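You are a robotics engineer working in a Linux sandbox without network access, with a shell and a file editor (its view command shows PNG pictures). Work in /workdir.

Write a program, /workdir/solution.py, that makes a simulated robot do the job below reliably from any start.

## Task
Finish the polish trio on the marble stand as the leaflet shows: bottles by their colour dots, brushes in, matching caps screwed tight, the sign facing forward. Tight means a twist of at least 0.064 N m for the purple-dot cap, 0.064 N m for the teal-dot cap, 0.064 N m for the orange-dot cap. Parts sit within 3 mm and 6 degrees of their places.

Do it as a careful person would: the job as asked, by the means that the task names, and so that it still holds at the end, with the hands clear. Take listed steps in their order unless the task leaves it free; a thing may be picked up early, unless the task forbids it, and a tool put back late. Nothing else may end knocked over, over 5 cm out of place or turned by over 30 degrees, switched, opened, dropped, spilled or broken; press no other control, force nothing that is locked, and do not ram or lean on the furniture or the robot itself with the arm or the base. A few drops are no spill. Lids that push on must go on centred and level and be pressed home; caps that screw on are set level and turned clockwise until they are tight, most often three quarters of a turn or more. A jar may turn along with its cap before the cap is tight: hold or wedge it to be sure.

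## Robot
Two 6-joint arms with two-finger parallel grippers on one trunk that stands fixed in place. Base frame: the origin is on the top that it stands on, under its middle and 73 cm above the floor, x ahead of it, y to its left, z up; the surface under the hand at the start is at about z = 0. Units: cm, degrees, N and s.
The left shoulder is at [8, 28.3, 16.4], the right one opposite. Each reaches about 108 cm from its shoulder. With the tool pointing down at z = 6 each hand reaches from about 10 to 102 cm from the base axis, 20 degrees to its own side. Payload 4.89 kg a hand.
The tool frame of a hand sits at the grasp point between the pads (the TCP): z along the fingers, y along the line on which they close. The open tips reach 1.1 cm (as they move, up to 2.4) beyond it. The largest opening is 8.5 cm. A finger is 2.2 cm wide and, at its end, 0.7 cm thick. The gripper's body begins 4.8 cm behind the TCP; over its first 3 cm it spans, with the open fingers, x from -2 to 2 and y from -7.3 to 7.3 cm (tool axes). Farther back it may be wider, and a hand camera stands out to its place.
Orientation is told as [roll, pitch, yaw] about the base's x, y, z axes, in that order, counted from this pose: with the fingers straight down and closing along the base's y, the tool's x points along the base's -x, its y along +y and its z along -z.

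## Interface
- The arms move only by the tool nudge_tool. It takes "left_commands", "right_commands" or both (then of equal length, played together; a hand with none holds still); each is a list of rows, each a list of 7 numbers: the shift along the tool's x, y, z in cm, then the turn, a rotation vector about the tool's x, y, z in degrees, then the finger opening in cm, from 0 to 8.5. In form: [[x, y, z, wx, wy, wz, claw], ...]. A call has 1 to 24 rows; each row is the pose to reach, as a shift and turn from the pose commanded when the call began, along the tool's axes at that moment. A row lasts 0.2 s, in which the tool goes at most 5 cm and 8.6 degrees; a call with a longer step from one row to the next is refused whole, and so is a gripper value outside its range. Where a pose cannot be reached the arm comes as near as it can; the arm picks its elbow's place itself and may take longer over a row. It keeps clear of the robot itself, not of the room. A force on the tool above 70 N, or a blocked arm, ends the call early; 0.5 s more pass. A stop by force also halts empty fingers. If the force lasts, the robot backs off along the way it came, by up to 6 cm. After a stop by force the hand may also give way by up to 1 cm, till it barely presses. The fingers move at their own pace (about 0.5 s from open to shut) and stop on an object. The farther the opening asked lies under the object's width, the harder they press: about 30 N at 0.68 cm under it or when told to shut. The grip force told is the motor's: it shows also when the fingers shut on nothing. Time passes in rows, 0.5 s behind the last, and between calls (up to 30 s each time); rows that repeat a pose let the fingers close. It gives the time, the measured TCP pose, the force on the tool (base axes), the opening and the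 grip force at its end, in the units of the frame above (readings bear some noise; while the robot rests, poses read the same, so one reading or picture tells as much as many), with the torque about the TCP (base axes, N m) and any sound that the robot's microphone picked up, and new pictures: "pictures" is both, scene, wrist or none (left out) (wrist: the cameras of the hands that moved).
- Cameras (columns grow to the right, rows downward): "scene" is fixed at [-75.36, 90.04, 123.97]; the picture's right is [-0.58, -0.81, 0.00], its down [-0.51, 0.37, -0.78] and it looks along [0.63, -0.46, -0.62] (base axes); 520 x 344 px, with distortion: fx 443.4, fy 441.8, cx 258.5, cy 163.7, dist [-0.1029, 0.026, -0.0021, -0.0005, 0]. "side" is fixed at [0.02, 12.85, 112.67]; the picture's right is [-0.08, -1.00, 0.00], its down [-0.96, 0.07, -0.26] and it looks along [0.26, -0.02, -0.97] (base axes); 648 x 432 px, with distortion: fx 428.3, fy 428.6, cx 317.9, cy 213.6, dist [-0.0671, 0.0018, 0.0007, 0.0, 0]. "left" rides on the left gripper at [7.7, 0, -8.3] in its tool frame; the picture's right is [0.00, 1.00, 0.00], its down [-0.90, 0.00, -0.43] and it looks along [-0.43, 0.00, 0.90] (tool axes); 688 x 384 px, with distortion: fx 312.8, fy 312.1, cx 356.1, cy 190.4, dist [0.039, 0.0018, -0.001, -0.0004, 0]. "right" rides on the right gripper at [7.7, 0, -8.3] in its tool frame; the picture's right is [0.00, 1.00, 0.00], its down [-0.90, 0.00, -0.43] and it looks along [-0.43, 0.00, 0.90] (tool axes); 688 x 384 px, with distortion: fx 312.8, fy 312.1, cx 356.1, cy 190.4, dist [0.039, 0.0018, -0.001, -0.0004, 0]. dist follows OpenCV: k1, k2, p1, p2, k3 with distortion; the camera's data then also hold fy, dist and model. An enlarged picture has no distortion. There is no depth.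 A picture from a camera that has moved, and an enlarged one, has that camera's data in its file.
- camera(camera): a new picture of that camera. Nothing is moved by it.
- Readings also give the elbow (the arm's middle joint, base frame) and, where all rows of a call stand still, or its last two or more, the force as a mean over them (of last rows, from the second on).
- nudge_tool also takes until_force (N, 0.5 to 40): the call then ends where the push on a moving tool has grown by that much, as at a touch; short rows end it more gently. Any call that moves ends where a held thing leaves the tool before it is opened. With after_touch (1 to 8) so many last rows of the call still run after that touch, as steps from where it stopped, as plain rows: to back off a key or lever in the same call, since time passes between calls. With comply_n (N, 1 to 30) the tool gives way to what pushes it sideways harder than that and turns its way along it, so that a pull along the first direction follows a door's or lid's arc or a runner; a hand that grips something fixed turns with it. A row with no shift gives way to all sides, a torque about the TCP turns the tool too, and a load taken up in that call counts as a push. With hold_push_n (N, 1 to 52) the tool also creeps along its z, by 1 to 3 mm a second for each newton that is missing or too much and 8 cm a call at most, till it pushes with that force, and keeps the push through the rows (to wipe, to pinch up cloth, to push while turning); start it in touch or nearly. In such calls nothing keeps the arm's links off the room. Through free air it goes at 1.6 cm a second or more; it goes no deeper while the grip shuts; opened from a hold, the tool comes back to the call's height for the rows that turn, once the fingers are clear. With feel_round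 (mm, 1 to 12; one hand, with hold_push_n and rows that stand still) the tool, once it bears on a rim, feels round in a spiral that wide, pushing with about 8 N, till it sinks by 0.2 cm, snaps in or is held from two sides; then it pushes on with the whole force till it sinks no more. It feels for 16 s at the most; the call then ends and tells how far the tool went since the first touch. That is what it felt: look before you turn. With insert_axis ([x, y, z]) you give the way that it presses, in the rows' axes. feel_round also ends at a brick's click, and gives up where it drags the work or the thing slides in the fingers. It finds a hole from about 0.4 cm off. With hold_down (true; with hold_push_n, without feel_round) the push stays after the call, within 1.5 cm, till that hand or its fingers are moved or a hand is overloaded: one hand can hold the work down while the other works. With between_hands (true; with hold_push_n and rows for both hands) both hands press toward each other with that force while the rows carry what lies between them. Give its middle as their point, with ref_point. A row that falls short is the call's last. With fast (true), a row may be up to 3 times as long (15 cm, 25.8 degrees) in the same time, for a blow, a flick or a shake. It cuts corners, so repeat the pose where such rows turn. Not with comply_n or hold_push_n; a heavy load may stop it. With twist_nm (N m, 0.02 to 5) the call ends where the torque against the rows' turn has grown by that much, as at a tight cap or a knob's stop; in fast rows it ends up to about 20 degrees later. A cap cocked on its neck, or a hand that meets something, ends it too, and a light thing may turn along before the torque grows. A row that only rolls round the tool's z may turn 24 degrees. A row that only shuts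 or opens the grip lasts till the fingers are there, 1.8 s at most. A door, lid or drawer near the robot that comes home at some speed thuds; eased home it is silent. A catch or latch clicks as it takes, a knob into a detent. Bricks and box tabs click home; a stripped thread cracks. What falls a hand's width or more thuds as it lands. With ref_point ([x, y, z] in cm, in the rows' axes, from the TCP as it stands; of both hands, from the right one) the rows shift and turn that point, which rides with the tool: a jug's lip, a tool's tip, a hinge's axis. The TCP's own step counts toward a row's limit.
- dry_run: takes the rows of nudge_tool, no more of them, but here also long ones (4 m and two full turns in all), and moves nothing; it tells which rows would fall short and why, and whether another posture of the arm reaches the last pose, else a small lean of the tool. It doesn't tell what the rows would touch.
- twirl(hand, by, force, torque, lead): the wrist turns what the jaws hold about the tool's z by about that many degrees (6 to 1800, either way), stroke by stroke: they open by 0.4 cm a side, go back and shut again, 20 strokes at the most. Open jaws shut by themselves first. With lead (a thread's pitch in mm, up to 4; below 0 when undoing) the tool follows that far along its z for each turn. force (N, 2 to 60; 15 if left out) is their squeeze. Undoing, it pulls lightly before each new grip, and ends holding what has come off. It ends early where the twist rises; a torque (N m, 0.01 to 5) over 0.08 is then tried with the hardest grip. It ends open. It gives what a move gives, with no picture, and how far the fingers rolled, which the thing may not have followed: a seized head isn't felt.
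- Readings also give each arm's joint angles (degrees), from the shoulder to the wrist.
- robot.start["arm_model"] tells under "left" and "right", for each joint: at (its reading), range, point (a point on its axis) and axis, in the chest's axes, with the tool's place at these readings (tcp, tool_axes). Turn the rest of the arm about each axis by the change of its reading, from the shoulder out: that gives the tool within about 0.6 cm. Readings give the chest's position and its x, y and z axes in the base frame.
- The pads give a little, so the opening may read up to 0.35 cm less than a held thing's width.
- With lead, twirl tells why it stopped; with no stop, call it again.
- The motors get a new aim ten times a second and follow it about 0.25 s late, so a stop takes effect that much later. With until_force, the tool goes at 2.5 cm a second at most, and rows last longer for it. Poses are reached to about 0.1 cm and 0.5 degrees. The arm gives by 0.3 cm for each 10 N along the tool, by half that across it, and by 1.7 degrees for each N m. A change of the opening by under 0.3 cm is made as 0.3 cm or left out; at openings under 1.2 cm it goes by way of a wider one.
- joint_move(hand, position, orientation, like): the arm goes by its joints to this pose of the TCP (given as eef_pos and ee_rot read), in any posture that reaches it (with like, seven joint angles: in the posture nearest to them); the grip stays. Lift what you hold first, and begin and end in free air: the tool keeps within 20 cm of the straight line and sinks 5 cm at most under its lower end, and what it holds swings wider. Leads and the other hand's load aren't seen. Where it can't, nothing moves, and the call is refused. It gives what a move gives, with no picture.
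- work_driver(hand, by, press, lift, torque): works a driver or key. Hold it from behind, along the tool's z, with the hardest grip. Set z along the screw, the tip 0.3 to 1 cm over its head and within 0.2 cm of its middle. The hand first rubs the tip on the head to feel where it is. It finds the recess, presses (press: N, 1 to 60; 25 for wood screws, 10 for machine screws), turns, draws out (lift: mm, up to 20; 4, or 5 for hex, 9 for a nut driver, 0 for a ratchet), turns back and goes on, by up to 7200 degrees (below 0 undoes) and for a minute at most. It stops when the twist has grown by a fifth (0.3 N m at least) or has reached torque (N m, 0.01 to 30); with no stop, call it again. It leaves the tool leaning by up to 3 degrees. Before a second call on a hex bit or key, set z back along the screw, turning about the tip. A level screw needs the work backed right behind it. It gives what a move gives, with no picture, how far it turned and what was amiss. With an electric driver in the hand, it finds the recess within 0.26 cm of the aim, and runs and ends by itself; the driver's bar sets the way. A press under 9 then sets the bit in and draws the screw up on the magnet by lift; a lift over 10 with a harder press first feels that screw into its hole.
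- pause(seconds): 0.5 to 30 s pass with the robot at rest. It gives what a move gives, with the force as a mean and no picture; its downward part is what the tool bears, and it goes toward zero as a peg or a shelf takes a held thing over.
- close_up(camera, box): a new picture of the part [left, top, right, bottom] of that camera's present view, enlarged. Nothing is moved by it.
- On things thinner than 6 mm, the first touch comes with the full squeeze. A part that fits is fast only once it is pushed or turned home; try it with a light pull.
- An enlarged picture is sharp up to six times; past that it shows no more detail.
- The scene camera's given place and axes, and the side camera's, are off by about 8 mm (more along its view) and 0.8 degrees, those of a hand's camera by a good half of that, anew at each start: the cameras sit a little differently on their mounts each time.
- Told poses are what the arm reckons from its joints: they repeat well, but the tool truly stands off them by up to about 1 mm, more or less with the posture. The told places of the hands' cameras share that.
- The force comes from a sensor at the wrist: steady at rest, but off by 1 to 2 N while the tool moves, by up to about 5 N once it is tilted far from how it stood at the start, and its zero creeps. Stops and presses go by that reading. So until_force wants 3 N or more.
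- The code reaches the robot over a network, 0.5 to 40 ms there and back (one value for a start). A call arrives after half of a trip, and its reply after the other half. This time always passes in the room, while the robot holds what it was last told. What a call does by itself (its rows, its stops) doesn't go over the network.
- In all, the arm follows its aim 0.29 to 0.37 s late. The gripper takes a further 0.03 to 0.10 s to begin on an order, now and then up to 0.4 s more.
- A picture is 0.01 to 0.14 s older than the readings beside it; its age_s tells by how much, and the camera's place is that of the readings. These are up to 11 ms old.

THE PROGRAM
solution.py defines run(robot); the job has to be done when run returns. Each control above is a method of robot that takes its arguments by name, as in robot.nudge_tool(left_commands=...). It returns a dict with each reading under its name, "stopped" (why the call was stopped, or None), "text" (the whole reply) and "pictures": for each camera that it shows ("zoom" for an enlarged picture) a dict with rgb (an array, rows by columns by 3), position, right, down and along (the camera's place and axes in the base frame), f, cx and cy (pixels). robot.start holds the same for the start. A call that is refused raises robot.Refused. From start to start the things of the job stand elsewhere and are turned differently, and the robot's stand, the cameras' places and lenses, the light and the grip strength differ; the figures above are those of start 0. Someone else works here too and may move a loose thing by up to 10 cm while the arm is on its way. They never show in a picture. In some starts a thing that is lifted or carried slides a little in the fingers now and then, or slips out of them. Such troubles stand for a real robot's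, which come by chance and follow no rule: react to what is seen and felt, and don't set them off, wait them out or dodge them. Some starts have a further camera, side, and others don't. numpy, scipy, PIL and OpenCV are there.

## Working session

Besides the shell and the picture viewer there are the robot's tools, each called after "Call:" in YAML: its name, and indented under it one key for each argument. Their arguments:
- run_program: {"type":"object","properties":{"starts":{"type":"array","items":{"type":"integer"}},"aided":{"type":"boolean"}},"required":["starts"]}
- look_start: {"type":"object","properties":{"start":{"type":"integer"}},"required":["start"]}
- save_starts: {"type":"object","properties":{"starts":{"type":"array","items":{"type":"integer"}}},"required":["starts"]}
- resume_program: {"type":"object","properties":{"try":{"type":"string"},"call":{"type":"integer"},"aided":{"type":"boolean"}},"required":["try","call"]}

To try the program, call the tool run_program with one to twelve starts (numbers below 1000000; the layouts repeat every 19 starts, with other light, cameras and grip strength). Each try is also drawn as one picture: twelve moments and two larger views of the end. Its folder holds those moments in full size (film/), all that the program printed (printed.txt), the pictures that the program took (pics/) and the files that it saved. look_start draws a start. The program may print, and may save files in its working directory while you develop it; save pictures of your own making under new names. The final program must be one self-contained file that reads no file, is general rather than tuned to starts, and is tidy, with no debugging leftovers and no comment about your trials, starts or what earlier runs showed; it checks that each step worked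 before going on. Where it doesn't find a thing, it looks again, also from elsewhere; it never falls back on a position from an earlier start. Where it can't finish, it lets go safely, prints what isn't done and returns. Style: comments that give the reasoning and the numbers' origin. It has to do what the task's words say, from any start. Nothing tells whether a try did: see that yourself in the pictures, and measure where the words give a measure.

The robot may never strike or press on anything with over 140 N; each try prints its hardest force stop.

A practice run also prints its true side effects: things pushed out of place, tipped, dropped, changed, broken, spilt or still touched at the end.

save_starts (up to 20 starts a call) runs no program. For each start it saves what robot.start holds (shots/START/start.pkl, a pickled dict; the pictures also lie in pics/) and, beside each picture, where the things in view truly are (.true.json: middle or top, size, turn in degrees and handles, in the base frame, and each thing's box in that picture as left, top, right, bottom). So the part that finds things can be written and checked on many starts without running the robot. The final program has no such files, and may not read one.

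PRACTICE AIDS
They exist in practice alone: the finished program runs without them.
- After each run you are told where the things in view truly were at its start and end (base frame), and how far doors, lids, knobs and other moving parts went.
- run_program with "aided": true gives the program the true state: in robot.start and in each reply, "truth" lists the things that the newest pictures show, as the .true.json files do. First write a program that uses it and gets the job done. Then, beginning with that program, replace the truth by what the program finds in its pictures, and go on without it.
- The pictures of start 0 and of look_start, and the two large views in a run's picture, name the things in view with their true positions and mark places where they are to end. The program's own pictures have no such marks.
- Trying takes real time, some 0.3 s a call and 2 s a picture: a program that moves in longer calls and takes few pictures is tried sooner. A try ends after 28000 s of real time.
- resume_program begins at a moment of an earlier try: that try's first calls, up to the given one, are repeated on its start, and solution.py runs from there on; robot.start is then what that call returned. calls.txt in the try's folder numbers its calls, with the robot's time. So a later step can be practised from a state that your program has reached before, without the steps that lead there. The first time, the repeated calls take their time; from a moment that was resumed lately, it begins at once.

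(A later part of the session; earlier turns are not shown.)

```bash
cd /workdir/dev && wc -l src/*.py && cat src/00_head.py src/05_dims.py src/10_geometry.py src/20_arm.py
```

```text
   11 src/00_head.py
   14 src/05_dims.py
  101 src/10_geometry.py
  107 src/20_arm.py
   79 src/30_room.py
  159 src/40_rig.py
  117 src/50_view.py
   62 src/55_stand.py
   55 src/60_survey.py
  107 src/65_fit.py
  138 src/70_parts.py
  133 src/75_plan.py
  211 src/80_scout.py
 1294 total
"""Finish the polish trio."""
import copy
import itertools
from collections import namedtuple

import cv2
import numpy as np
from scipy import ndimage
from scipy.optimize import least_squares
from scipy.spatial.transform import Rotation

# ---------------------------------------------------------------------------------------------
# The things of the job, measured in the robot's pictures (cm). A part's frame has its origin in
# the middle of its underside and z up its axis. The stand's frame lies on the table under its
# middle, x toward its back.
# ---------------------------------------------------------------------------------------------
COLOURS = ("purple", "teal", "orange")
STAND_HALF = np.array([4.4, 9.5, 1.4])
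DOT_X, DOT_PITCH, DOT_RADIUS = -3.58, 5.6, 0.55
POCKET_X, SLOT_X, FLOOR_Z = -1.0, 2.9, 1.4
BOARD_HALF = np.array([10.0, 7.5, 0.3])  # both the brush rack and the sign's holder stand on one
RACK_X, RACK_HALF, RACK_PITCH, RACK_BRUSH_Z = 5.0, np.array([1.6, 6.8, 2.9]), 4.2, 1.4
HOLDER_X, HOLDER_HALF = 7.0, np.array([1.6, 6.9, 1.3])


# ---------------------------------------------------------------------------------------------
# Geometry. A pose is a 4 x 4 matrix; stacks of poses are handled at once.
# ---------------------------------------------------------------------------------------------
X, Y, Z = np.eye(3)
TOOL_DOWN = np.diag([-1.0, 1.0, -1.0])  # the tool's axes at roll = pitch = yaw = 0


def unit(v):
    return v / np.linalg.norm(v, axis=-1, keepdims=True)


def turn(axis, degrees):
    return Rotation.from_rotvec(np.multiply.outer(np.radians(degrees), axis)).as_matrix()


def pose(place=(0, 0, 0), axes=np.eye(3)):
    place, axes = np.asarray(place, float), np.asarray(axes, float)
    out = np.zeros(np.broadcast_shapes(place.shape[:-1], axes.shape[:-2]) + (4, 4))
    out[..., :3, :3], out[..., :3, 3], out[..., 3, 3] = axes, place, 1
    return out


def shifted(at, by):
    """The pose moved by a vector of the base frame."""
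    return pose(at[..., :3, 3] + by, at[..., :3, :3])


def placed(at, points):
    """Points given in the frame of a pose, in the frame that the pose is given in."""
    return points @ np.swapaxes(at[..., :3, :3], -1, -2) + at[..., None, :3, 3]


def gap(a, b):
    """Distance (cm) and angle (degrees) between two poses."""
    cosine = (np.sum(a[..., :3, :3] * b[..., :3, :3], axis=(-1, -2)) - 1) / 2
    return (np.linalg.norm(a[..., :3, 3] - b[..., :3, 3], axis=-1),
            np.degrees(np.arccos(np.clip(cosine, -1, 1))))


def between(a, b, shares):
    """Poses on the straight way from a to b."""
    swing = Rotation.from_matrix(a[:3, :3].T @ b[:3, :3]).as_rotvec()
    return pose(a[:3, 3] + np.outer(shares, b[:3, 3] - a[:3, 3]),
                a[:3, :3] @ Rotation.from_rotvec(np.outer(shares, swing)).as_matrix())


def heading(v):
    return np.degrees(np.arctan2(v[..., 1], v[..., 0]))


def tilt(at):
    """Degrees between the pose's z axis and straight up."""
    return np.degrees(np.arccos(np.clip(at[..., 2, 2], -1, 1)))


def lean(tool):
    """Degrees between the fingers and straight down."""
    return 180 - tilt(tool)


def grid(xs, ys, zs):
    return np.stack(np.meshgrid(xs, ys, zs, indexing="ij"), -1).reshape(-1, 3).astype(float)


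def balls(centres, radius):
    """Rows of x, y, z, radius: the form in which the robot and its load meet obstacles."""
    centres = np.asarray(centres, float)
    return np.concatenate([centres, np.full(centres.shape[:-1] + (1,), radius)], -1)


def rod(a, b, radius, count):
    return balls(np.linspace(a, b, count, axis=-2), radius)


def corners(at, half, radius=0.0):
    return balls(placed(at, grid(*[[-1, 1]] * 3) * half), radius)


def box_distance(points, at, half):
    """From points to a box, given by the pose of its middle and its half sizes; < 0 inside."""
    over = np.abs((points - at[:3, 3]) @ at[:3, :3]) - half
    outside = np.linalg.norm(np.maximum(over, 0), axis=-1)
    return np.where(outside > 0, outside, over.max(-1))


def box_blocks(eye, points, at, half):
    """Whether a box is in the way from the eye to the points."""
    origin, rays = (eye - at[:3, 3]) @ at[:3, :3], (points - eye) @ at[:3, :3] + 1e-9
    near, far = (-half - origin) / rays, (half - origin) / rays
    enter, leave = np.minimum(near, far).max(-1), np.maximum(near, far).min(-1)
    return np.maximum(enter, 0) < np.minimum(leave, 1)


def ball_gap(a, b):
    """The least gap between two sets of balls."""
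    ca, cb = a[..., :3], b[..., :3]
    squares = ((ca ** 2).sum(-1)[..., None] + (cb ** 2).sum(-1)[..., None, :]
               - 2 * ca @ np.swapaxes(cb, -1, -2))
    return (np.sqrt(np.maximum(squares, 0)) - a[..., 3:] - b[..., None, :, 3]).min((-1, -2))


# ---------------------------------------------------------------------------------------------
# The arms: kinematics and bulk. Lengths and ranges follow from robot.start["arm_model"].
# ---------------------------------------------------------------------------------------------
SIDE = {"left": 1, "right": -1}
OTHER = {"left": "right", "right": "left"}
UPPER_ARM, FOREARM, WRIST_LINK, TOOL_LENGTH, WRIST_INSET = 42.5, 39.2, 10.0, 24.2, 13.4
# The joint ranges less a few degrees, and short of the stretched elbow and the straight wrist,
# where a small move of the tool would need a large one of the joints.
JOINT_LOW = np.array([-160, -90, 15, -60, 18, -171])
JOINT_HIGH = np.array([160, 105, 160, 267, 162, 171])
# The idle arm stands tall, its shoulder turned back, so the other one reaches all of the table.
PARK_JOINTS = np.array([45.0, 0, 42, 87, 135, 45])
OPEN = 8.5
CAMERA_PLACE, CAMERA_SLANT = np.array([7.7, 0, -8.3]), 25.5  # in the tool's frame, as told


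def arm_root(hand):
    return np.array([6.0, 42.0 * SIDE[hand], 16.4])


def pan_axes(hand, pan):
    """Level unit vectors: along the arm, and across it toward the robot's middle."""
    out = np.concatenate([np.cos(pan), -SIDE[hand] * np.sin(pan), 0 * pan], -1)
    return out, -SIDE[hand] * np.cross(Z, out)


def forward(hand, joints):
    """For rows of joint angles: tool poses, and balls round the upper and the lower links."""
    pan, lift, bend, pitch, swing, roll = np.radians(np.atleast_2d(joints)).T[..., None]
    out, inward = pan_axes(hand, pan)
    root = arm_root(hand) + 0 * out
    elbow = root + 0.7 * inward + UPPER_ARM * (np.sin(lift) * out + np.cos(lift) * Z)
    wrist = elbow + FOREARM * (np.sin(lift + bend) * out + np.cos(lift + bend) * Z)
    corner = wrist + (WRIST_INSET - 0.7) * inward
    link = np.cos(lift + bend - pitch) * out - np.sin(lift + bend - pitch) * Z
    tool_z = np.cos(swing) * inward + SIDE[hand] * np.sin(swing) * np.cross(link, inward)
    tool_x = SIDE[hand] * np.sin(roll) * np.cross(tool_z, link) - np.cos(roll) * link
    knuckle = corner + WRIST_LINK * link
    tool = pose(knuckle + TOOL_LENGTH * tool_z,
                np.stack([tool_x, np.cross(tool_z, tool_x), tool_z], -1))
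    upper = np.concatenate([  # radii of the housings and tubes as the cameras show them
        rod(root - 16 * Z, root - 16 * Z, 7.4, 1), rod(root - 10 * Z, root + 2 * Z, 6.2, 4),
        rod(root + 4 * inward, root + 15.8 * inward, 6.2, 4),
        rod(root + 13.8 * inward, elbow + 13.1 * inward, 5.0, 11)], 1)
    lower = np.concatenate([
        rod(elbow + 2 * inward, elbow + 14 * inward, 5.8, 3), rod(elbow, wrist, 4.0, 10),
        rod(wrist - 2 * inward, corner, 4.2, 4), rod(corner, corner + 11 * link, 4.2, 4),
        rod(knuckle - 2 * tool_z, knuckle + 9 * tool_z, 4.2, 4)], 1)
    return tool, upper, lower


def inverse(hand, tools):
    """Joint angles for tool poses in the start's posture (elbow up); NaN where out of range."""
    tools = np.reshape(tools, (-1, 4, 4))
    tool_x, tool_z = tools[:, :3, 0], tools[:, :3, 2]
    knuckle = tools[:, :3, 3] - TOOL_LENGTH * tool_z - arm_root(hand)
    with np.errstate(invalid="ignore", divide="ignore"):
        pan = (-SIDE[hand] * np.arctan2(knuckle[:, 1], knuckle[:, 0])
               - np.arcsin(WRIST_INSET / np.maximum(np.hypot(*knuckle[:, :2].T), 1e-6)))
        out, inward = pan_axes(hand, pan[:, None])
        swing = np.arccos(np.sum(tool_z * inward, 1))
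        slope = np.arctan2(-np.sum(tool_z * out, 1), -tool_z[:, 2])
        link = np.cos(slope)[:, None] * out - np.sin(slope)[:, None] * Z
        wrist = knuckle - WRIST_LINK * link
        reach, rise = np.sum(wrist * out, 1), wrist[:, 2]
        bend = np.arccos((reach ** 2 + rise ** 2 - UPPER_ARM ** 2 - FOREARM ** 2)
                         / (2 * UPPER_ARM * FOREARM))
        lift = np.arctan2(reach, rise) - np.arctan2(FOREARM * np.sin(bend),
                                                    UPPER_ARM + FOREARM * np.cos(bend))
        roll = np.arctan2(SIDE[hand] * np.sum(tool_x * np.cross(tool_z, link), 1),
                          -np.sum(tool_x * link, 1))
        joints = np.degrees(np.stack([pan, lift, bend, lift + bend - slope, swing, roll], 1))
        # The knuckle has to stay 8 cm ahead of the pan axis, or the pan joint whips round.
        good = (((joints > JOINT_LOW) & (joints < JOINT_HIGH)).all(1)
                & (np.sum(knuckle * out, 1) > 8))
    joints[~good] = np.nan
    return joints


def tip_reach(opening):
    """How far the finger tips lie beyond the TCP: they swing on links of 5.75 cm."""
    return np.sqrt(5.75 ** 2 - (opening / 2 - 0.57) ** 2) - 3.3


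def finger_bulk(opening):
    """Balls round each finger in the tool's frame; the pads' edges are exact points."""
    half, tip = opening / 2, tip_reach(opening)
    knee = np.array([0, 5.0 + 0.2 * opening, -7.6 - 0.2 * (opening - 3)])
    finger = np.concatenate([
        balls(grid(np.linspace(-1.1, 1.1, 5), [half, half + 0.75], [tip]), 0),
        balls(grid([-1.1, 1.1], [half, half + 0.75], tip - np.arange(0.6, 3.8, 0.6)), 0),
        balls(grid([-0.75, 0, 0.75], [half + 1.4], tip - np.arange(0.6, 3.8, 1.0)), 0),
        balls(grid([-1, 0, 1], [half + 1.0], [tip - 4.5]), 0.9),
        balls(grid([-0.4, 0.4], [half + 2.4], [tip - 5.1]), 0.9),
        rod([0, half + 2.4, tip - 5.1], knee + [0, 0.4, 0], 1.2, 4)[1:]])
    return finger, finger * [1, -1, 1, 1]


def hand_bulk(opening):
    return np.concatenate([
        *finger_bulk(opening),
        balls(grid([0], [-2.2, 0, 2.2], [-7.0]), 2.4),  # palm
        rod([0, 0, -11.0], [0, 0, -13.5], 4.3, 2),  # body
        balls(grid([-4.3], [0], [-9.9, -11.6]), 2.3),  # the box on its back
        balls([[8.5, 0, -10.6]], 2.8), balls([[5.5, 0, -12.2]], 1.3)])  # camera and strut
```

```bash
cd /workdir/dev && cat src/30_room.py src/40_rig.py
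```

```text
# ---------------------------------------------------------------------------------------------
# The room. The robot keeps clear of itself only, so every move is checked against this model.
# ---------------------------------------------------------------------------------------------
# The mast of the robot's head, measured in pictures: foot, leaning pole and head, and a bracket.
MAST = np.concatenate([rod([0, 0, 1], [0, 0, 4], 5.0, 2), rod([0, 0, 9], [-13, 0, 76], 2.4, 24),
                       balls([[-12, 0, 86]], 12)])
MAST_BRACKET = (pose([-2.4, 0, 9.1]), np.array([9.8, 2.8, 1.7]))
LINK_MARGIN = 1.2  # the links are modelled less exactly than the fingers
SELF_MARGIN = 1.3  # the robot itself halts about 1 cm short of its own body
CELL = 0.25  # the maps of the table: cell size, first cell, and cell centres
MAP_CORNER = np.array([-6.0, -56.0])
MAP = grid(np.arange(-6, 54, CELL), np.arange(-56, 56, CELL), [0]).reshape(240, 448, 3)
CLUTTER_HEIGHT = 2.3  # the tallest loose things of the other job near the parts


def map_value(layer, points):
    cells = np.moveaxis((points[..., :2] - MAP_CORNER) / CELL, -1, 0)
    return ndimage.map_coordinates(layer, cells, order=1, mode="nearest")


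class Room:
    """Named boxes (pose of the middle, half sizes), the table, and low clutter on it."""

    def __init__(self):
        self.boxes = {"bracket": MAST_BRACKET,
                      # Until the table has been seen, all that may stand on it is one block.
                      "unseen": (pose([54, 0, 0]), np.array([30, 150, 14])),
                      "leaflets": (pose([75, 0, 0]), np.array([25, 150, 27])),
                      "wall": (pose([0, -73, 0]), np.array([150, 20, 150]))}
        self.clutter = np.full(MAP.shape[:2], 99.0)  # level distance to the nearest clutter

    def furnish(self, stand):
        """The stand and what lies round it: the leaflets' feet are 13 cm or more behind its
        middle and they lean back by 30 degrees; the window sill is 38 cm behind it and the
        wall 60 cm to its right."""
        x, y = stand[:2, 3]
        slope = pose([x + 13, 0, 0], turn(Y, 30))
        self.boxes.update(
            stand=(stand @ pose(Z * STAND_HALF[2]), STAND_HALF),
            leaflets=(slope @ pose([15, 0, 16]), np.array([15, 150, 16])),
            window=(pose([x + 58, 0, 0]), np.array([20, 150, 150])),
            wall=(pose([0, y - 80, 0]), np.array([150, 20, 150])))

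    def near(self, point, reach, skip=()):
        return [box for name, box in self.boxes.items()
                if name not in skip and box_distance(point, *box) < reach]

    def distance(self, points, skip=(), table=True):
        """From points to the nearest thing; past 8 cm it may be told too large."""
        level, above = map_value(self.clutter, points), points[..., 2] - CLUTTER_HEIGHT
        least = np.where(level > 0, np.hypot(level, np.maximum(above, 0)), above)
        if table:
            least = np.minimum(least, points[..., 2])
        low, high = points.reshape(-1, 3).min(0), points.reshape(-1, 3).max(0)
        for box in self.near((low + high) / 2, np.linalg.norm(high - low) / 2 + 8, skip):
            least = np.minimum(least, box_distance(points, *box))
        return least

    def support(self, point):
        """The height of what a small thing at this place stands on."""
        return max([0] + [at[2, 3] + half[2] for name, (at, half) in self.boxes.items()
                          if name in ("rack board", "sign board", "stand")
                          and box_distance(np.r_[point[:2], at[2, 3]], at, half) < 0])

    def ball_gap(self, bulk, skip=(), table=True):
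        return (self.distance(bulk[..., :3], skip, table) - bulk[..., 3]).min(-1)


def carried(tools, bulk):
    """Balls of the tool's frame in the base frame, for each tool pose."""
    centres = placed(tools, bulk[:, :3])
    return np.concatenate([centres, np.broadcast_to(bulk[:, 3:], centres[..., :1].shape)], -1)


def arm_bulk(hand, joints, opening):
    tool, upper, lower = forward(hand, joints)
    return np.concatenate([upper, lower, carried(tool, hand_bulk(opening))], 1)[0]


# ---------------------------------------------------------------------------------------------
# Moving.
# ---------------------------------------------------------------------------------------------
class Setback(Exception):
    """A step did not work out. The caller looks again and tries anew."""


ROW_CM, ROW_DEGREES, MAX_ROWS = 4.2, 7.6, 24  # a little under the limits of nudge_tool
TRAVEL_MARGIN = 1.5
LOOSE_HEIGHT = 5.9  # of a bottle on a board; someone may have put one anywhere, so travel above it
EMPTY = np.zeros((0, 4))


class Rig:
    """The two arms. One works while the other is parked."""

    def __init__(self, robot, room):
        self.robot, self.room, self.state = robot, room, robot.start
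        self.asked = {hand: OPEN for hand in SIDE}  # the finger openings last asked for
        self.load = {hand: EMPTY for hand in SIDE}  # balls round what is held
        self.active = None
        self.random = np.random.default_rng(0)

    def tool(self, hand):
        axes = Rotation.from_euler("xyz", self.state[hand + "_ee_rot"], degrees=True).as_matrix()
        return pose(self.state[hand + "_eef_pos"], axes @ TOOL_DOWN)

    def joints(self, hand):
        return np.delete(self.state[hand + "_joint angles"], 2)  # the third is a dummy

    def width(self, hand):
        return self.state[hand + "_width"]

    def clearance(self, hand, joints, opening, load=EMPTY, skip=(), other=None):
        """For rows of joint angles, the room that is left (cm); -9 for rows out of reach.
        The other arm counts as parked unless its joints are given."""
        joints = np.atleast_2d(joints)
        result = np.full(len(joints), -9.0)
        idle = arm_bulk(OTHER[hand], PARK_JOINTS if other is None else other, OPEN)
        body = np.concatenate([idle[idle[:, 3] > 1], MAST])
        bulk = np.concatenate([hand_bulk(opening), load])
        reachable = np.flatnonzero(np.isfinite(joints[:, 0]))
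        for first in range(0, len(reachable), 200):
            rows = reachable[first:first + 200]
            tool, upper, lower = forward(hand, joints[rows])
            gripper = carried(tool, bulk)
            links = np.concatenate([upper[:, 8:], lower], 1)  # all but the foot and shoulder
            result[rows] = np.min([
                self.room.ball_gap(gripper, skip),
                self.room.ball_gap(links, skip) - LINK_MARGIN,
                ball_gap(np.concatenate([gripper, links], 1), body) - SELF_MARGIN,
                ball_gap(np.concatenate([gripper, lower[:, 11:]], 1), upper) - SELF_MARGIN,
                ball_gap(gripper, lower[:, :15]) - SELF_MARGIN], 0)
        return result

    def play(self, hand, poses, **guards):
        """Runs the tool through the poses. Returns why it stopped early, or None."""
        for first in range(0, len(poses), MAX_ROWS):
            steps = np.linalg.inv(self.tool(hand)) @ poses[first:first + MAX_ROWS]
            turns = Rotation.from_matrix(steps[:, :3, :3]).as_rotvec(degrees=True)
            rows = np.c_[steps[:, :3, 3], turns, np.full(len(steps), self.asked[hand])]
            try:
                self.state = self.robot.nudge_tool(**{hand + "_commands": rows.tolist()}, **guards)
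            except self.robot.Refused as refusal:
                raise Setback(f"a move was refused: {refusal}")
            if self.state["stopped"]:
                return self.state["stopped"]
        return None

    def line(self, hand, goal, step=2.0, **guards):
        """Straight to the goal, in rows of at most step cm."""
        start = self.tool(hand)
        cm, degrees = gap(start, goal)
        count = int(max(cm / step, degrees / ROW_DEGREES)) + 1
        return self.play(hand, between(start, goal, np.arange(1, count + 1) / count), **guards)

    def settle(self, hand, goal, cm=0.04, degrees=0.25):
        """Takes out the servo's rest error: rows count from the commanded pose, so a row made
        from the measured one adds just what is missing."""
        for _ in range(3):
            off, turned = gap(self.tool(hand), goal)
            if off < cm and turned < degrees:
                return
            self.line(hand, goal)

    def fingers(self, hand, opening):
        self.asked[hand] = float(np.clip(opening, 0, OPEN))
        self.play(hand, np.stack([self.tool(hand)] * 2))

    def route(self, hand, start, goal, opening, load, skip=(), other=None):
        """Joint angles along a free way from start to goal, or None. Tries the straight way in
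        joint space, then detours, which keep the tool's slope so that a bottle stays upright."""
        bulk = np.concatenate([hand_bulk(opening), load])

        def room_along(way):
            lowest = (carried(forward(hand, way)[0], bulk) @ [0, 0, 1, -1]).min(1)
            return np.minimum(self.clearance(hand, way, opening, load, skip, other),
                              lowest - LOOSE_HEIGHT)

        ends = room_along([start, goal])
        for attempt in range(400):
            shares = [[], [0.5], [0, 1], [0.2, 0.8]][min(attempt, 1 + attempt % 3)]
            stops = start + np.outer(shares, goal - start)
            swerve = self.random.normal(size=(len(stops), 6)) * (4 + attempt / 10)
            swerve *= [1, 1, 1, 0, 0, 2 * (attempt > 40)]
            swerve[:, 1] -= 3 + attempt / 40  # leaning back lifts the hand
            swerve[:, 3] = swerve[:, 1] + swerve[:, 2]
            corners = np.vstack([start, stops + swerve, goal])
            way = np.vstack([np.linspace(a, b, int(np.abs(b - a).max() / 1.5) + 2)
                             for a, b in zip(corners, corners[1:])])
            tools = forward(hand, way)[0]
            # The margin grows from what the ends allow, by 2 mm for each cm away from them.
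            needed = np.min([np.full(len(way), TRAVEL_MARGIN)] + [
                ends[i] - 0.15 + 0.2 * gap(tools, tools[-i])[0] for i in (0, 1)], 0)
            inner = np.abs(way - start).max(1) > 8
            if (np.isfinite(inverse(hand, tools[inner])).all()
                    and (room_along(way[::6]) > needed[::6]).all()
                    and (room_along(way) > needed).all()):
                return way
        return None

    def travel(self, hand, goal):
        """Through free air to a tool pose."""
        if self.active != hand:
            self.park()
            self.active = hand
        joints = inverse(hand, goal)[0]
        if not np.isfinite(joints).all():
            raise Setback("out of reach")
        way = self.route(hand, self.joints(hand), joints, self.width(hand), self.load[hand],
                         other=self.joints(OTHER[hand]))
        if way is None:
            raise Setback("no free way")
        tools = forward(hand, way)[0]
        cm, degrees = gap(tools[:-1], tools[1:])
        # Rows are counted along the way, and the first and last are short, to start softly.
        spent = np.r_[0, np.cumsum(np.maximum(cm / ROW_CM, degrees / ROW_DEGREES) + 1e-9)]
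        count = int(spent[-1]) + 1
        marks = spent[-1] * np.r_[0.3, np.arange(1, count), count - 0.3, count] / count
        rows = np.stack([np.interp(marks, spent, column) for column in way.T], 1)
        stopped = self.play(hand, forward(hand, rows)[0])
        if stopped or gap(self.tool(hand), goal)[0] > 1.0:
            raise Setback(f"the arm did not arrive: {stopped}")

    def park(self):
        if self.active:
            self.travel(self.active, forward(self.active, PARK_JOINTS)[0][0])
            self.active = None

    def rise(self):
        """The hands may start close to the leaflets: first straight up past their top edges."""
        for hand in SIDE:
            tool = self.tool(hand)
            self.line(hand, shifted(tool, Z * max(0, 36 - tool[2, 3])), ROW_CM)
        for hand in SIDE:
            self.active = hand
            self.park()
```

```bash
cd /workdir/dev && cat src/50_view.py src/55_stand.py src/60_survey.py
```

```text
# ---------------------------------------------------------------------------------------------
# Pictures. Only the hands' cameras are used: they come close and can be calibrated on the spot.
# ---------------------------------------------------------------------------------------------
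def ramp(value, low, high):
    return np.clip((value - low) / (high - low), 0, 1).astype(np.float32)


class Eye:
    """What is learnt about a hand's camera: how it sits on its mount, and its colour cast."""

    def __init__(self):
        self.error = pose()
        self.white = np.ones(3)

    def balance(self, views):
        """Most of what a wide view shows is the grey table."""
        rgb = np.concatenate([view.rgb[::4, ::4].reshape(-1, 3) for view in views]).astype(float)
        rgb = rgb[(rgb.min(1) > 70) & (rgb.max(1) < 235)]
        self.white = np.median(rgb / rgb.mean(1, keepdims=True), 0)


class View:
    """A picture without distortion, its camera, and the layers that are made from it."""

    def __init__(self, picture, eye):
        self.eye, self.rgb, self.layers = eye, picture["rgb"], {}
        self.told = pose(picture["position"],
                         np.stack([picture[axis] for axis in ("right", "down", "along")], 1))
        self.focal = np.array([picture["f"], picture.get("fy", picture["f"])])
        self.centre = np.array([picture["cx"], picture["cy"]])
        self.open = np.zeros(self.rgb.shape[:2], np.uint8)  # 1 where nothing known is in the way
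        self.open[4:-4, 4:-4] = 1
        self.boxes = []  # known things that may hide some of what the picture was taken for
        if "dist" in picture:
            lens = np.vstack([np.c_[np.diag(self.focal), self.centre], Z])
            self.rgb, self.open = (cv2.undistort(image, lens, np.asarray(picture["dist"], float))
                                   for image in (self.rgb, self.open))

    @property
    def camera(self):
        return self.told @ self.eye.error

    def local(self, points):
        camera = self.camera
        return (points - camera[:3, 3]) @ camera[:3, :3]

    def project(self, points):
        local = self.local(points)
        return self.centre + self.focal * local[..., :2] / np.maximum(local[..., 2:], 0.5)

    def on_level(self, pixels, z):
        """Where the rays through the pixels meet the height z."""
        camera = self.camera
        rays = np.c_[(pixels - self.centre) / self.focal, np.ones(len(pixels))] @ camera[:3, :3].T
        return camera[:3, 3] + rays * (z - camera[2, 3]) / rays[:, 2:]

    def cover(self, mask, bulk):
        """Clears the mask where the convex hull of some balls shows."""
        depth = self.local(bulk[:, :3])[:, 2]
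        ahead = depth > bulk[:, 3] + 0.5
        if ahead.any():
            rim = turn(Z, np.arange(0, 360, 30))[:, :, 0] @ self.camera[:3, :3].T
            points = (bulk[ahead, None, :3] + 1.1 * bulk[ahead, None, 3:] * rim).reshape(-1, 3)
            hull = cv2.convexHull(self.project(points).round().astype(np.int32))
            cv2.fillConvexPoly(mask, hull, 0)

    def cover_robot(self, tool, opening, links):
        """The robot's black fingers and feet must not pass for caps."""
        for finger in finger_bulk(opening):
            self.cover(self.open, carried(tool, finger + [0, 0, 0, 0.15]))
        for ball in np.concatenate([links, MAST]):
            self.cover(self.open, ball[None])
        self.cover(self.open, corners(*MAST_BRACKET))

    def layer(self, name):
        """How much each pixel looks like a kind of surface: 0 or less is not at all, 1 fully."""
        if name not in self.layers:
            rgb = cv2.GaussianBlur((self.rgb / self.eye.white).astype(np.float32), (0, 0), 0.7)
            red, green, blue = np.moveaxis(rgb / (rgb.sum(2, keepdims=True) + 25), 2, 0)
            # Brightness counts against the picture's lighter parts, as the exposure is automatic.
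            light = np.log((rgb.max(2) + 4) / np.percentile(rgb[::4, ::4].max(2), 80))
            # A paint's share of red, green or blue leads by about 0.25; wood lies between grey
            # and orange.
            layer = {
                "purple": lambda: 4 * np.minimum(blue - green, 3 * (red - green)),
                "teal": lambda: 5 * (np.minimum(green, blue) - red),
                "orange": lambda: 5 * np.minimum(red - 1.75 * green + 0.75 * blue, red - blue),
                "wood": lambda: 25 * np.min([green - blue, 2 * (red - green),
                                             0.1 + 2 * green - red - blue], 0) - 0.75,
                "gaudy": lambda: 12 * np.ptp([red, green, blue], axis=0) - 1,
                "dark": lambda: -light / 2 - 0.25,
                "light": lambda: light / 2 + 1,
                "any": lambda: np.log(rgb + 10),
            }[name]()
            self.layers[name] = (np.minimum(layer, 1) if name in COLOURS else layer).astype("f4")
        return self.layers[name]

    @staticmethod
    def sample(layer, pixels):
        rows = np.atleast_2d(pixels[..., 0]).shape
        values = cv2.remap(layer.astype("f4", copy=False), pixels.reshape(rows + (2,)).astype("f4"),
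                           None, cv2.INTER_LINEAR)
        return values.reshape(pixels.shape[:-1] + layer.shape[2:])


def vote(views, name, points, masks=None):
    """A layer's mean at some points, over the views that have them in sight. Only where a thing
    really is do all the views agree. One view alone counts for less."""
    total = count = 0
    for view, mask in zip(views, masks or [view.open for view in views]):
        pixels = view.project(points)
        seen = view.sample(mask, pixels)
        total = total + seen * ramp(view.sample(view.layer(name), pixels), 0.1, 1)
        count = count + seen
    return total / np.maximum(count, 1.5)


# ---------------------------------------------------------------------------------------------
# The stand. Its three dots give its pose, and they are the target that calibrates the cameras.
# ---------------------------------------------------------------------------------------------
DOTS = np.array([[DOT_X, y, 2 * STAND_HALF[2]] for y in (-DOT_PITCH, 0, DOT_PITCH)])


def spots(view, colour):
    """Pixels of the middles of all round blobs of a dot's size."""
    layer = view.layer(colour) * view.open
    # Cutting at half of the nearby peak finds the true rim of pale and strong dots alike.
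    peak = cv2.dilate(layer, np.ones((int(view.focal[0] / 50) * 2 + 1,) * 2, np.uint8))
    labels = ndimage.label((layer > peak / 2) & (peak > 0.2))[0]
    found = []
    for label, box in enumerate(ndimage.find_objects(labels), 1):
        rows, columns = np.nonzero(ndimage.binary_fill_holes(labels[box] == label))
        pixels = np.c_[columns + box[1].start, rows + box[0].start]
        if len(pixels) > 12:
            # An even disc's points scatter by half its radius in every direction.
            scatter = np.cov(view.on_level(pixels, DOTS[0, 2])[:, :2].T)
            radii = 2 * np.sqrt(np.abs(np.linalg.eigvalsh(scatter))) / DOT_RADIUS
            if 0.65 < radii[0] and radii[1] < min(1.35, 1.25 * radii[0]):
                found.append(pixels.mean(0))
    return found


def find_dots(view):
    """Three dots in a row, from the robot's right to its left: colours, pixels, the stand's
    pose. None if the view does not show them. The leaflet's drawn dots have another pitch."""
    best, least = None, 0.8  # a camera 2 cm off along its view scales the row by a tenth
    for pixels in itertools.product(*[spots(view, colour) for colour in COLOURS]):
        places = view.on_level(np.array(pixels), DOTS[0, 2])
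        order = np.argsort(places[:, 1])
        stand = pose(places.mean(0), turn(Z, heading(places[order[2]] - places[order[0]]) - 90))
        stand = stand @ pose(-DOTS[1])
        misfit = np.abs(placed(stand, DOTS) - places[order]).max()
        if misfit < least:
            best, least = ([COLOURS[i] for i in order], np.array(pixels)[order], stand), misfit
    return best


def calibrate(eye, sightings):
    """Fits the camera's seat on its mount and the stand's pose to (view, dot pixels) pairs from
    several sides. Returns the stand's pose and the largest misfit in cm."""
    def stand_at(values):
        return pose(values[6:9], turn(Z, values[9]))

    def misfits(values):
        eye.error = pose(values[:3], Rotation.from_rotvec(values[3:6], degrees=True).as_matrix())
        dots = placed(stand_at(values), DOTS)
        return np.concatenate([(view.project(dots) - pixels) * view.local(dots)[:, 2:] / view.focal
                               for view, pixels in sightings]).ravel()

    # Weak priors: the mount is off by about 0.5 cm and 0.5 degrees, the table is at z = 0, and
    # a dot is measured to 0.02 cm.
    weights = 0.02 / np.array([0.7] * 6 + [np.inf, np.inf, 0.1, np.inf])
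    view, pixels = sightings[0]
    guess = np.r_[np.zeros(6), view.on_level(pixels, DOTS[0, 2])[1] - DOTS[1], 0]
    values = least_squares(lambda v: np.r_[misfits(v), weights * v], guess,
                           loss="soft_l1", f_scale=0.04).x
    return stand_at(values), np.abs(misfits(values)).max()


# ---------------------------------------------------------------------------------------------
# The table as a whole, from wide views: the boards, and likely places of the parts.
# ---------------------------------------------------------------------------------------------
def find_boards(views):
    """Poses of the two wooden boards: rectangles of wood with no wood round them."""
    wood = vote(views, "wood", MAP + Z * 2 * BOARD_HALF[2])
    offsets = grid(*[np.arange(-56, 57) * CELL] * 2, [0]).reshape(113, 113, 3)
    yaws, scores = np.arange(-90, 90, 1.5), []
    for yaw in yaws:
        beyond = (np.abs(offsets @ turn(Z, yaw)) - BOARD_HALF)[..., :2].max(-1)
        inside = ramp(-beyond, -CELL / 2, CELL / 2)
        border = ramp(-beyond, -1 - CELL / 2, -1 + CELL / 2) - inside
        scores.append(cv2.filter2D(wood, -1, inside / inside.sum() - border / border.sum(),
                                   borderType=cv2.BORDER_CONSTANT))
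    best, which = np.max(scores, 0), np.argmax(scores, 0)
    boards = []
    for _ in range(2):
        cell = np.unravel_index(best.argmax(), best.shape)
        if best[cell] > 0.55:
            boards.append(pose(MAP[cell], turn(Z, yaws[which[cell]])))
            best[np.linalg.norm(MAP - MAP[cell], axis=-1) < 2 * BOARD_HALF[1] - 1] = 0
    return boards


def rack_evidence(views, board):
    """Three white plugs with wood between them, at the end of the board that x points to."""
    row = grid([RACK_X], np.arange(-2, 3) * RACK_PITCH / 2, [6.7])
    shifts = grid(*[np.arange(-0.6, 0.7, 0.2)] * 2, [0])
    wood = vote(views, "wood", placed(board, row + shifts[:, None]))
    return (wood[:, 1::2].mean(1) - wood[:, ::2].mean(1)).max()


def sign_evidence(views, sign):
    """The dark print, in the views that look at the front of a sign with this pose."""
    front = [view for view in views if (view.camera[:3, 3] - sign[:3, 3]) @ sign[:3, 0] < -5]
    face = placed(sign, grid([0], np.arange(-5, 6), np.arange(3, 11.5)))
    return np.mean(vote(front, "dark", face))


def likely_places(views, kind, colour):
    """Where the middle of a loose part may be, the likeliest place first."""
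    # A clue: the layer, its height when the part lies or stands on the table or a board, the
    # blur (cm) that suits its size, its weight, and the height of the part's middle then.
    clues = {"bottle": [(colour, z, 0.6, 1.0, z) for z in (1.5, 2.4, 3.2)],
             "cap": [("dark", z, 0.5, 1.2, z) for z in (1.0, 1.6)]
             + [(dot, z, 0.3, 0.8, z - 1.8) for dot in COLOURS for z in (3.7, 4.3)]}[kind.name]
    scores = np.array([weight * ndimage.gaussian_filter(vote(views, layer, MAP + z * Z),
                                                        blur / CELL)
                       for layer, z, blur, weight, _ in clues])
    best = scores.max(0)
    peaks = (best == ndimage.maximum_filter(best, int(3.5 / CELL))) & (best > 0.25)
    places = MAP[peaks] + np.outer([clues[i][4] for i in scores.argmax(0)[peaks]], Z)
    return places[np.argsort(-best[peaks])]
```

```bash
cd /workdir/dev && cat src/65_fit.py src/70_parts.py
```

```text
# ---------------------------------------------------------------------------------------------
# Exact poses. A part is a few convex pieces; its pose is moved till their outlines lie on the
# edges in all of its pictures.
# ---------------------------------------------------------------------------------------------
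# A piece: its corner points, the layer in which it stands out, and, for a flat one, the way it
# faces.
Piece = namedtuple("Piece", "points layer facing", defaults=[None])
ANY_MOTION = np.eye(6)  # columns: shifts along and turns about the base's axes
LEVEL_MOTION = ANY_MOTION[:, [0, 1, 2, 5]]


def rings(*sections):
    """Points round (height, half width, squareness) sections; a squareness of 2 is a circle."""
    ways = turn(Z, np.arange(0, 360, 9))[:, :, 0]
    return np.concatenate([half * ways / np.linalg.norm(ways, power, axis=1)[:, None] + z * Z
                           for z, half, power in sections])


def outline(view, at, piece, spacing):
    """Points along a piece's outline: in the base frame, as pixels, and outward pixel steps that
    are 1 cm long at the part."""
    points = placed(at, piece.points)
    sight = unit(view.camera[:3, 3] - points[0])
    if piece.facing is not None and sight @ at[:3, :3] @ piece.facing < 0.25:
        return None
    pixels = view.project(points)
    loop = cv2.convexHull(pixels.astype(np.float32), returnPoints=False)[:, 0]
    loop = np.r_[loop, loop[0]]
    sides = np.diff(pixels[loop], axis=0)
    scale = view.focal[0] / max(view.local(points.mean(0))[2], 3)
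    way = np.r_[0, np.cumsum(np.linalg.norm(sides, axis=1))] / scale
    marks = np.arange(way[-1] / 100, way[-1], spacing)
    on = np.stack([np.interp(marks, way, column) for column in points[loop].T], 1)
    outward = unit(sides[np.searchsorted(way, marks) - 1]) @ [[0, -scale], [scale, 0]]
    pixels = view.project(on)
    seen = view.sample(view.open, pixels) > 0.99
    for box, half in view.boxes:  # a little smaller than they are, as the part may touch them
        seen &= ~box_blocks(view.camera[:3, 3], on, box, half - 0.1)
    return (on[seen], pixels[seen], outward[seen]) if seen.any() else None


def steps(view, piece, pixels, outward, reach, count):
    """How much the layer falls across the outline, at count places from -reach to reach cm."""
    width = 4  # samples on either side of a place
    offsets = (np.arange(count + 2 * width - 1) - (count + 2 * width - 2) / 2) * 2 * reach / count
    profile = view.sample(view.layer(piece.layer),
                          pixels[:, None] + offsets[:, None] * outward[:, None])
    means = np.lib.stride_tricks.sliding_window_view(profile, width, axis=1).mean(-1)
    fall = means[:, :-width] - means[:, width:]
    return np.linalg.norm(fall, axis=2) if piece.layer == "any" else fall  # glass: any change


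def refine(views, pieces, at, reaches, motions=ANY_MOTION):
    """One round for each reach (cm): finds the edge near every outline point, and moves the pose
    onto those edges by robust least squares."""
    count = 21
    places = np.arange(count) - count // 2
    for reach in reaches:
        pivot = placed(at, pieces[0].points).mean(0)
        rows, misses, weights = [np.zeros((0, 6))], [[]], [[]]
        for view, piece in itertools.product(views, pieces):
            found = outline(view, at, piece, max(0.15, reach / 2))
            if found:
                points, pixels, outward = found
                fall = np.maximum(steps(view, piece, pixels, outward, reach, count), 0)
                favour = (fall * np.exp(-(places / count * 2) ** 2)) ** 3 + 1e-12
                favour *= np.abs(places - places[favour.argmax(1), None]) < 4
                misses.append(favour @ places / favour.sum(1) * 2 * reach / count)
                weights.append(np.minimum(fall.max(1), 0.5))
                normal = unit(outward)
                normal = np.c_[normal, -np.sum(normal * (pixels - view.centre) / view.focal, 1)]
                normal = normal @ view.camera[:3, :3].T
                rows.append(np.c_[normal, np.cross(points - pivot, normal)])
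        rows, misses, weights = np.vstack(rows) @ motions, np.hstack(misses), np.hstack(weights)
        move = np.zeros(motions.shape[1])
        for scale in reach * np.array([1, 0.5, 0.25, 0.25]):
            weighted = rows.T * weights / (1 + ((misses - rows @ move) / scale) ** 2) ** 2
            move = np.linalg.solve(weighted @ rows + 0.05 * np.eye(len(move)), weighted @ misses)
        move = motions @ move
        swing = Rotation.from_rotvec(move[3:]).as_matrix()
        at = pose(pivot + move[:3] + swing @ (at[:3, 3] - pivot), swing @ at[:3, :3])
    return at


def match(views, pieces, at, slack=0.1):
    """The share of the outlines that lies within slack (cm) of an edge."""
    shares = [[]]
    for view, piece in itertools.product(views, pieces):
        found = outline(view, at, piece, 0.15)
        if found:
            fall = steps(view, piece, *found[1:], slack, 7)
            shares.append(ramp(fall.max(1), 0.03, 0.2))
    shares = np.hstack(shares)
    return shares.sum() / max(len(shares), 20)


COARSE, FINE = (1.0, 0.8, 0.6, 0.5, 0.4), (0.4, 0.3, 0.25, 0.2, 0.15, 0.15)


def best_fit(views, pieces, guesses):
    """Refines all guesses roughly and the best of them finely."""
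    rough = [refine(views, pieces[:1], at, COARSE) for at in guesses]
    rough.sort(key=lambda at: -match(views, pieces, at, 0.15))
    return max((refine(views, pieces, at, FINE) for at in rough[:5]),
               key=lambda at: match(views, pieces, at))


# ---------------------------------------------------------------------------------------------
# The parts: how they look, how they can be held, and where they belong.
# ---------------------------------------------------------------------------------------------
# A way to hold a part: the tool's possible axes in the part's frame, points that stand for the
# surface which the pads should cover, and the width between the pads.
Grip = namedtuple("Grip", "axes contact width")
# A sort of part: its box, its pieces (the layer None is the part's own colour) and grips; the
# step in degrees after which it looks the same; its place in the stand's frame, for the middle
# pocket; how deep it goes in there; and how far the hand may lean while it puts it in.
Kind = namedtuple("Kind", "name half pieces grips step seat entry seat_lean")
ROUND, LEANS = 15, np.arange(-120, 121, 7.5)


def across(step, leans=LEANS, first=0):
    """Tool axes that close across a part's axis, from above or leaning."""
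    azimuths = turn(Z, np.arange(first, 360, step))
    return (azimuths[:, None] @ turn(Y, leans) @ TOOL_DOWN).reshape(-1, 3, 3)


BOTTLE = Kind(
    "bottle", np.array([1.45, 1.45, 2.65]),
    [Piece(rings((0.78, 0.85, 5.7), (1.6, 1.03, 5.7), (2.4, 1.15, 5.7), (3.52, 1.2, 4.1),
                 (3.8, 1.12, 3.9), (4.1, 0.45, 2)), None),  # the polish
     Piece(rings((0.08, 1.46, 8), (3.75, 1.42, 10), (4.1, 1.37, 5), (4.2, 0.65, 2)), "any"),
     Piece(rings((4.21, 0.39, 2)), "dark", Z)],  # the hole under the neck
    [Grip(across(90), grid(*[np.linspace(-1.1, 1.1, 6)] * 2, np.linspace(0.3, 3.9, 13)), 2.9)],
    90, np.array([POCKET_X, 0, FLOOR_Z]), 1.4, 31)
BRUSH = Kind(
    "brush", np.array([0.5, 0.5, 2.94]),
    [Piece(rings((4.35, 0.55, 2), (4.5, 0.55, 2), (5.88, 0.43, 2)), "any"),  # the plug
     Piece(rings((5.88, 0.42, 2)), "light", Z),
     Piece(rings((0, 0.15, 2), (0.4, 0.22, 2), (1.3, 0.15, 2)), "dark")],  # the bristles
    [Grip(across(ROUND), np.linspace(4.7 * Z, 5.85 * Z, 12), 0.88)],
    ROUND, np.array([POCKET_X, 0, 2.4]), 4.3, 61)
# A cap is only put on from straight above, as it is screwed down in the same grip. One that lies
# against a wall can be taken by its ends.
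CAP = Kind(
    "cap", np.array([0.98, 0.98, 1.83]),
    [Piece(rings((0, 0.92, 2), (3.6, 0.94, 2), (3.66, 0.86, 2)), "dark"),
     Piece(rings((3.66, 0.83, 2)), "light", Z),  # the white ring round the dot
     Piece(rings((0.03, 0.62, 2)), "dark", -Z)],  # the bore
    [Grip(across(ROUND), np.linspace(0.2 * Z, 3.5 * Z, 23), 1.96),
     Grip(np.concatenate([turn(Z, np.arange(0, 360, ROUND)) @ turn(X, side) @ TOOL_DOWN
                          for side in (-90, 90)]), rings((1.83, 0.78, 2)), 3.66)],
    ROUND, np.array([POCKET_X, 0, 6.0]), 2.3, 1)
CAP_TIGHT_Z = 5.7  # of its rim, after about 490 degrees
SIGN = Kind(
    "sign", np.array([0.15, 5.5, 5.75]),
    [Piece(grid([-0.15], [-5.5, 5.5], [0, 11.5]), "dark", -X)],  # the print
    [Grip(across(180, [0], 90), grid([0], np.linspace(-0.9, 0.9, 7), np.linspace(8.7, 11.3, 14)),
          0.3)],
    360, np.array([SLOT_X, 0, FLOOR_Z]), 1.4, 1)


class Part:
    """A part as it was last seen. A cap's colour is None until its dot has been seen."""

    def __init__(self, kind, colour, at):
        self.kind, self.colour, self.at = kind, colour, at
        self.hand = None  # the hand whose camera measured the pose
        self.setbacks = 0

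    def __str__(self):
        return f"{self.colour} {self.kind.name}" if self.colour else self.kind.name

    @property
    def pieces(self):
        return [piece._replace(layer=piece.layer or self.colour) for piece in self.kind.pieces]

    @property
    def box(self):
        return self.at @ pose(Z * self.kind.half[2]), self.kind.half

    @property
    def middle(self):
        return self.box[0][:3, 3]

    def load(self, grasp):
        """Points all over the part's box, in the frame of a tool that has this pose on it."""
        half = self.kind.half
        points = grid(*[np.linspace(-h, h, int(h / 0.8) + 2) for h in half]) + Z * half[2]
        return balls(placed(np.linalg.inv(grasp), points), 0)

    def guesses(self, views, floor):
        """Poses to start a fit from: as expected, standing there, and in all sorts of attitudes
        round the spot nearby at which most of the pictures show the part's surface."""
        if self.kind is SIGN:
            return [self.at]
        if self.kind is BRUSH and tilt(self.at) < 20:
            return list(shifted(self.at, grid(*[[0, -0.35, 0.35]] * 2, [0])))
        offsets = grid(*[np.arange(-8, 9) * 0.3] * 3).reshape(17, 17 * 17, 3)
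        votes = vote(views, self.pieces[0].layer, self.middle + offsets).reshape(17, 17, 17)
        spot = self.middle + offsets.reshape(-1, 3)[ndimage.gaussian_filter(votes, 2).argmax()]
        standing = turn(Z, [0, 30, 60] if self.kind is BOTTLE else [0])
        fallen = turn(Z, np.arange(0, 360, 30))[:, None] @ turn(Y, [45, 90])
        axes = np.concatenate([standing, fallen.reshape(-1, 3, 3), turn(Y, [180])])
        return [self.at, *pose(np.r_[self.middle[:2], floor], standing),
                *pose(spot, axes) @ pose(-Z * self.kind.half[2])]

    def fit(self, views, floor):
        """Takes the pose from close views. Returns how well the outlines match."""
        at = best_fit(views, self.pieces, self.guesses(views, floor))
        if self.kind is CAP:
            at = refine(views, self.pieces, self.read_cap(views, at), FINE[2:])
        if tilt(at) < 4:  # it stands; the fit's own tilt is uncertain by 2 degrees
            top = placed(at, 2 * Z[None] * self.kind.half)[0]
            at = pose(top - 2 * Z * self.kind.half, turn(Z, heading(at[:3, 0])))
            at = refine(views, self.pieces, at, FINE[3:], LEVEL_MOTION)
        if self.kind.step == ROUND:  # a round part's y axis is taken to be level
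            side = unit(np.cross(Z, at[:3, 2]) + 1e-3 * Y)
            side = unit(side - (side @ at[:3, 2]) * at[:3, 2])
            at = pose(at[:3, 3], np.stack([np.cross(side, at[:3, 2]), side, at[:3, 2]], 1))
        self.at = at
        return match(views, self.pieces, at)

    def read_cap(self, views, at):
        """The cap's pose with the right end up; notes the dot's colour if it shows. An end that
        is seen and has no colour is the open one."""
        ends, marks = [at, at @ pose(2 * Z * CAP.half, turn(X, 180))], []
        for end in ends:
            dot = placed(end, rings((3.66, 0.3, 2), (3.66, 0.55, 2)))
            facing = [view for view in views
                      if unit(view.camera[:3, 3] - dot[0]) @ end[:3, 2] > 0.3]
            paints = [max([0] + [vote([view] * 2, colour, dot).mean() for view in facing])
                      for colour in COLOURS]
            if max(paints) > 0.2:
                self.colour = COLOURS[np.argmax(paints)]
                return end
            marks.append(len(facing))
        return ends[np.argmin(marks)]

    def stays(self, view):
        """Whether one more picture shows the part where it is believed to be."""
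        across_sight = np.vstack([view.camera[:3, :2], np.zeros((3, 2))])
        seen = refine([view], self.pieces, self.at, FINE, across_sight)
        return gap(seen, self.at)[0] < 0.2 and match([view], self.pieces, seen) > 0.5
```

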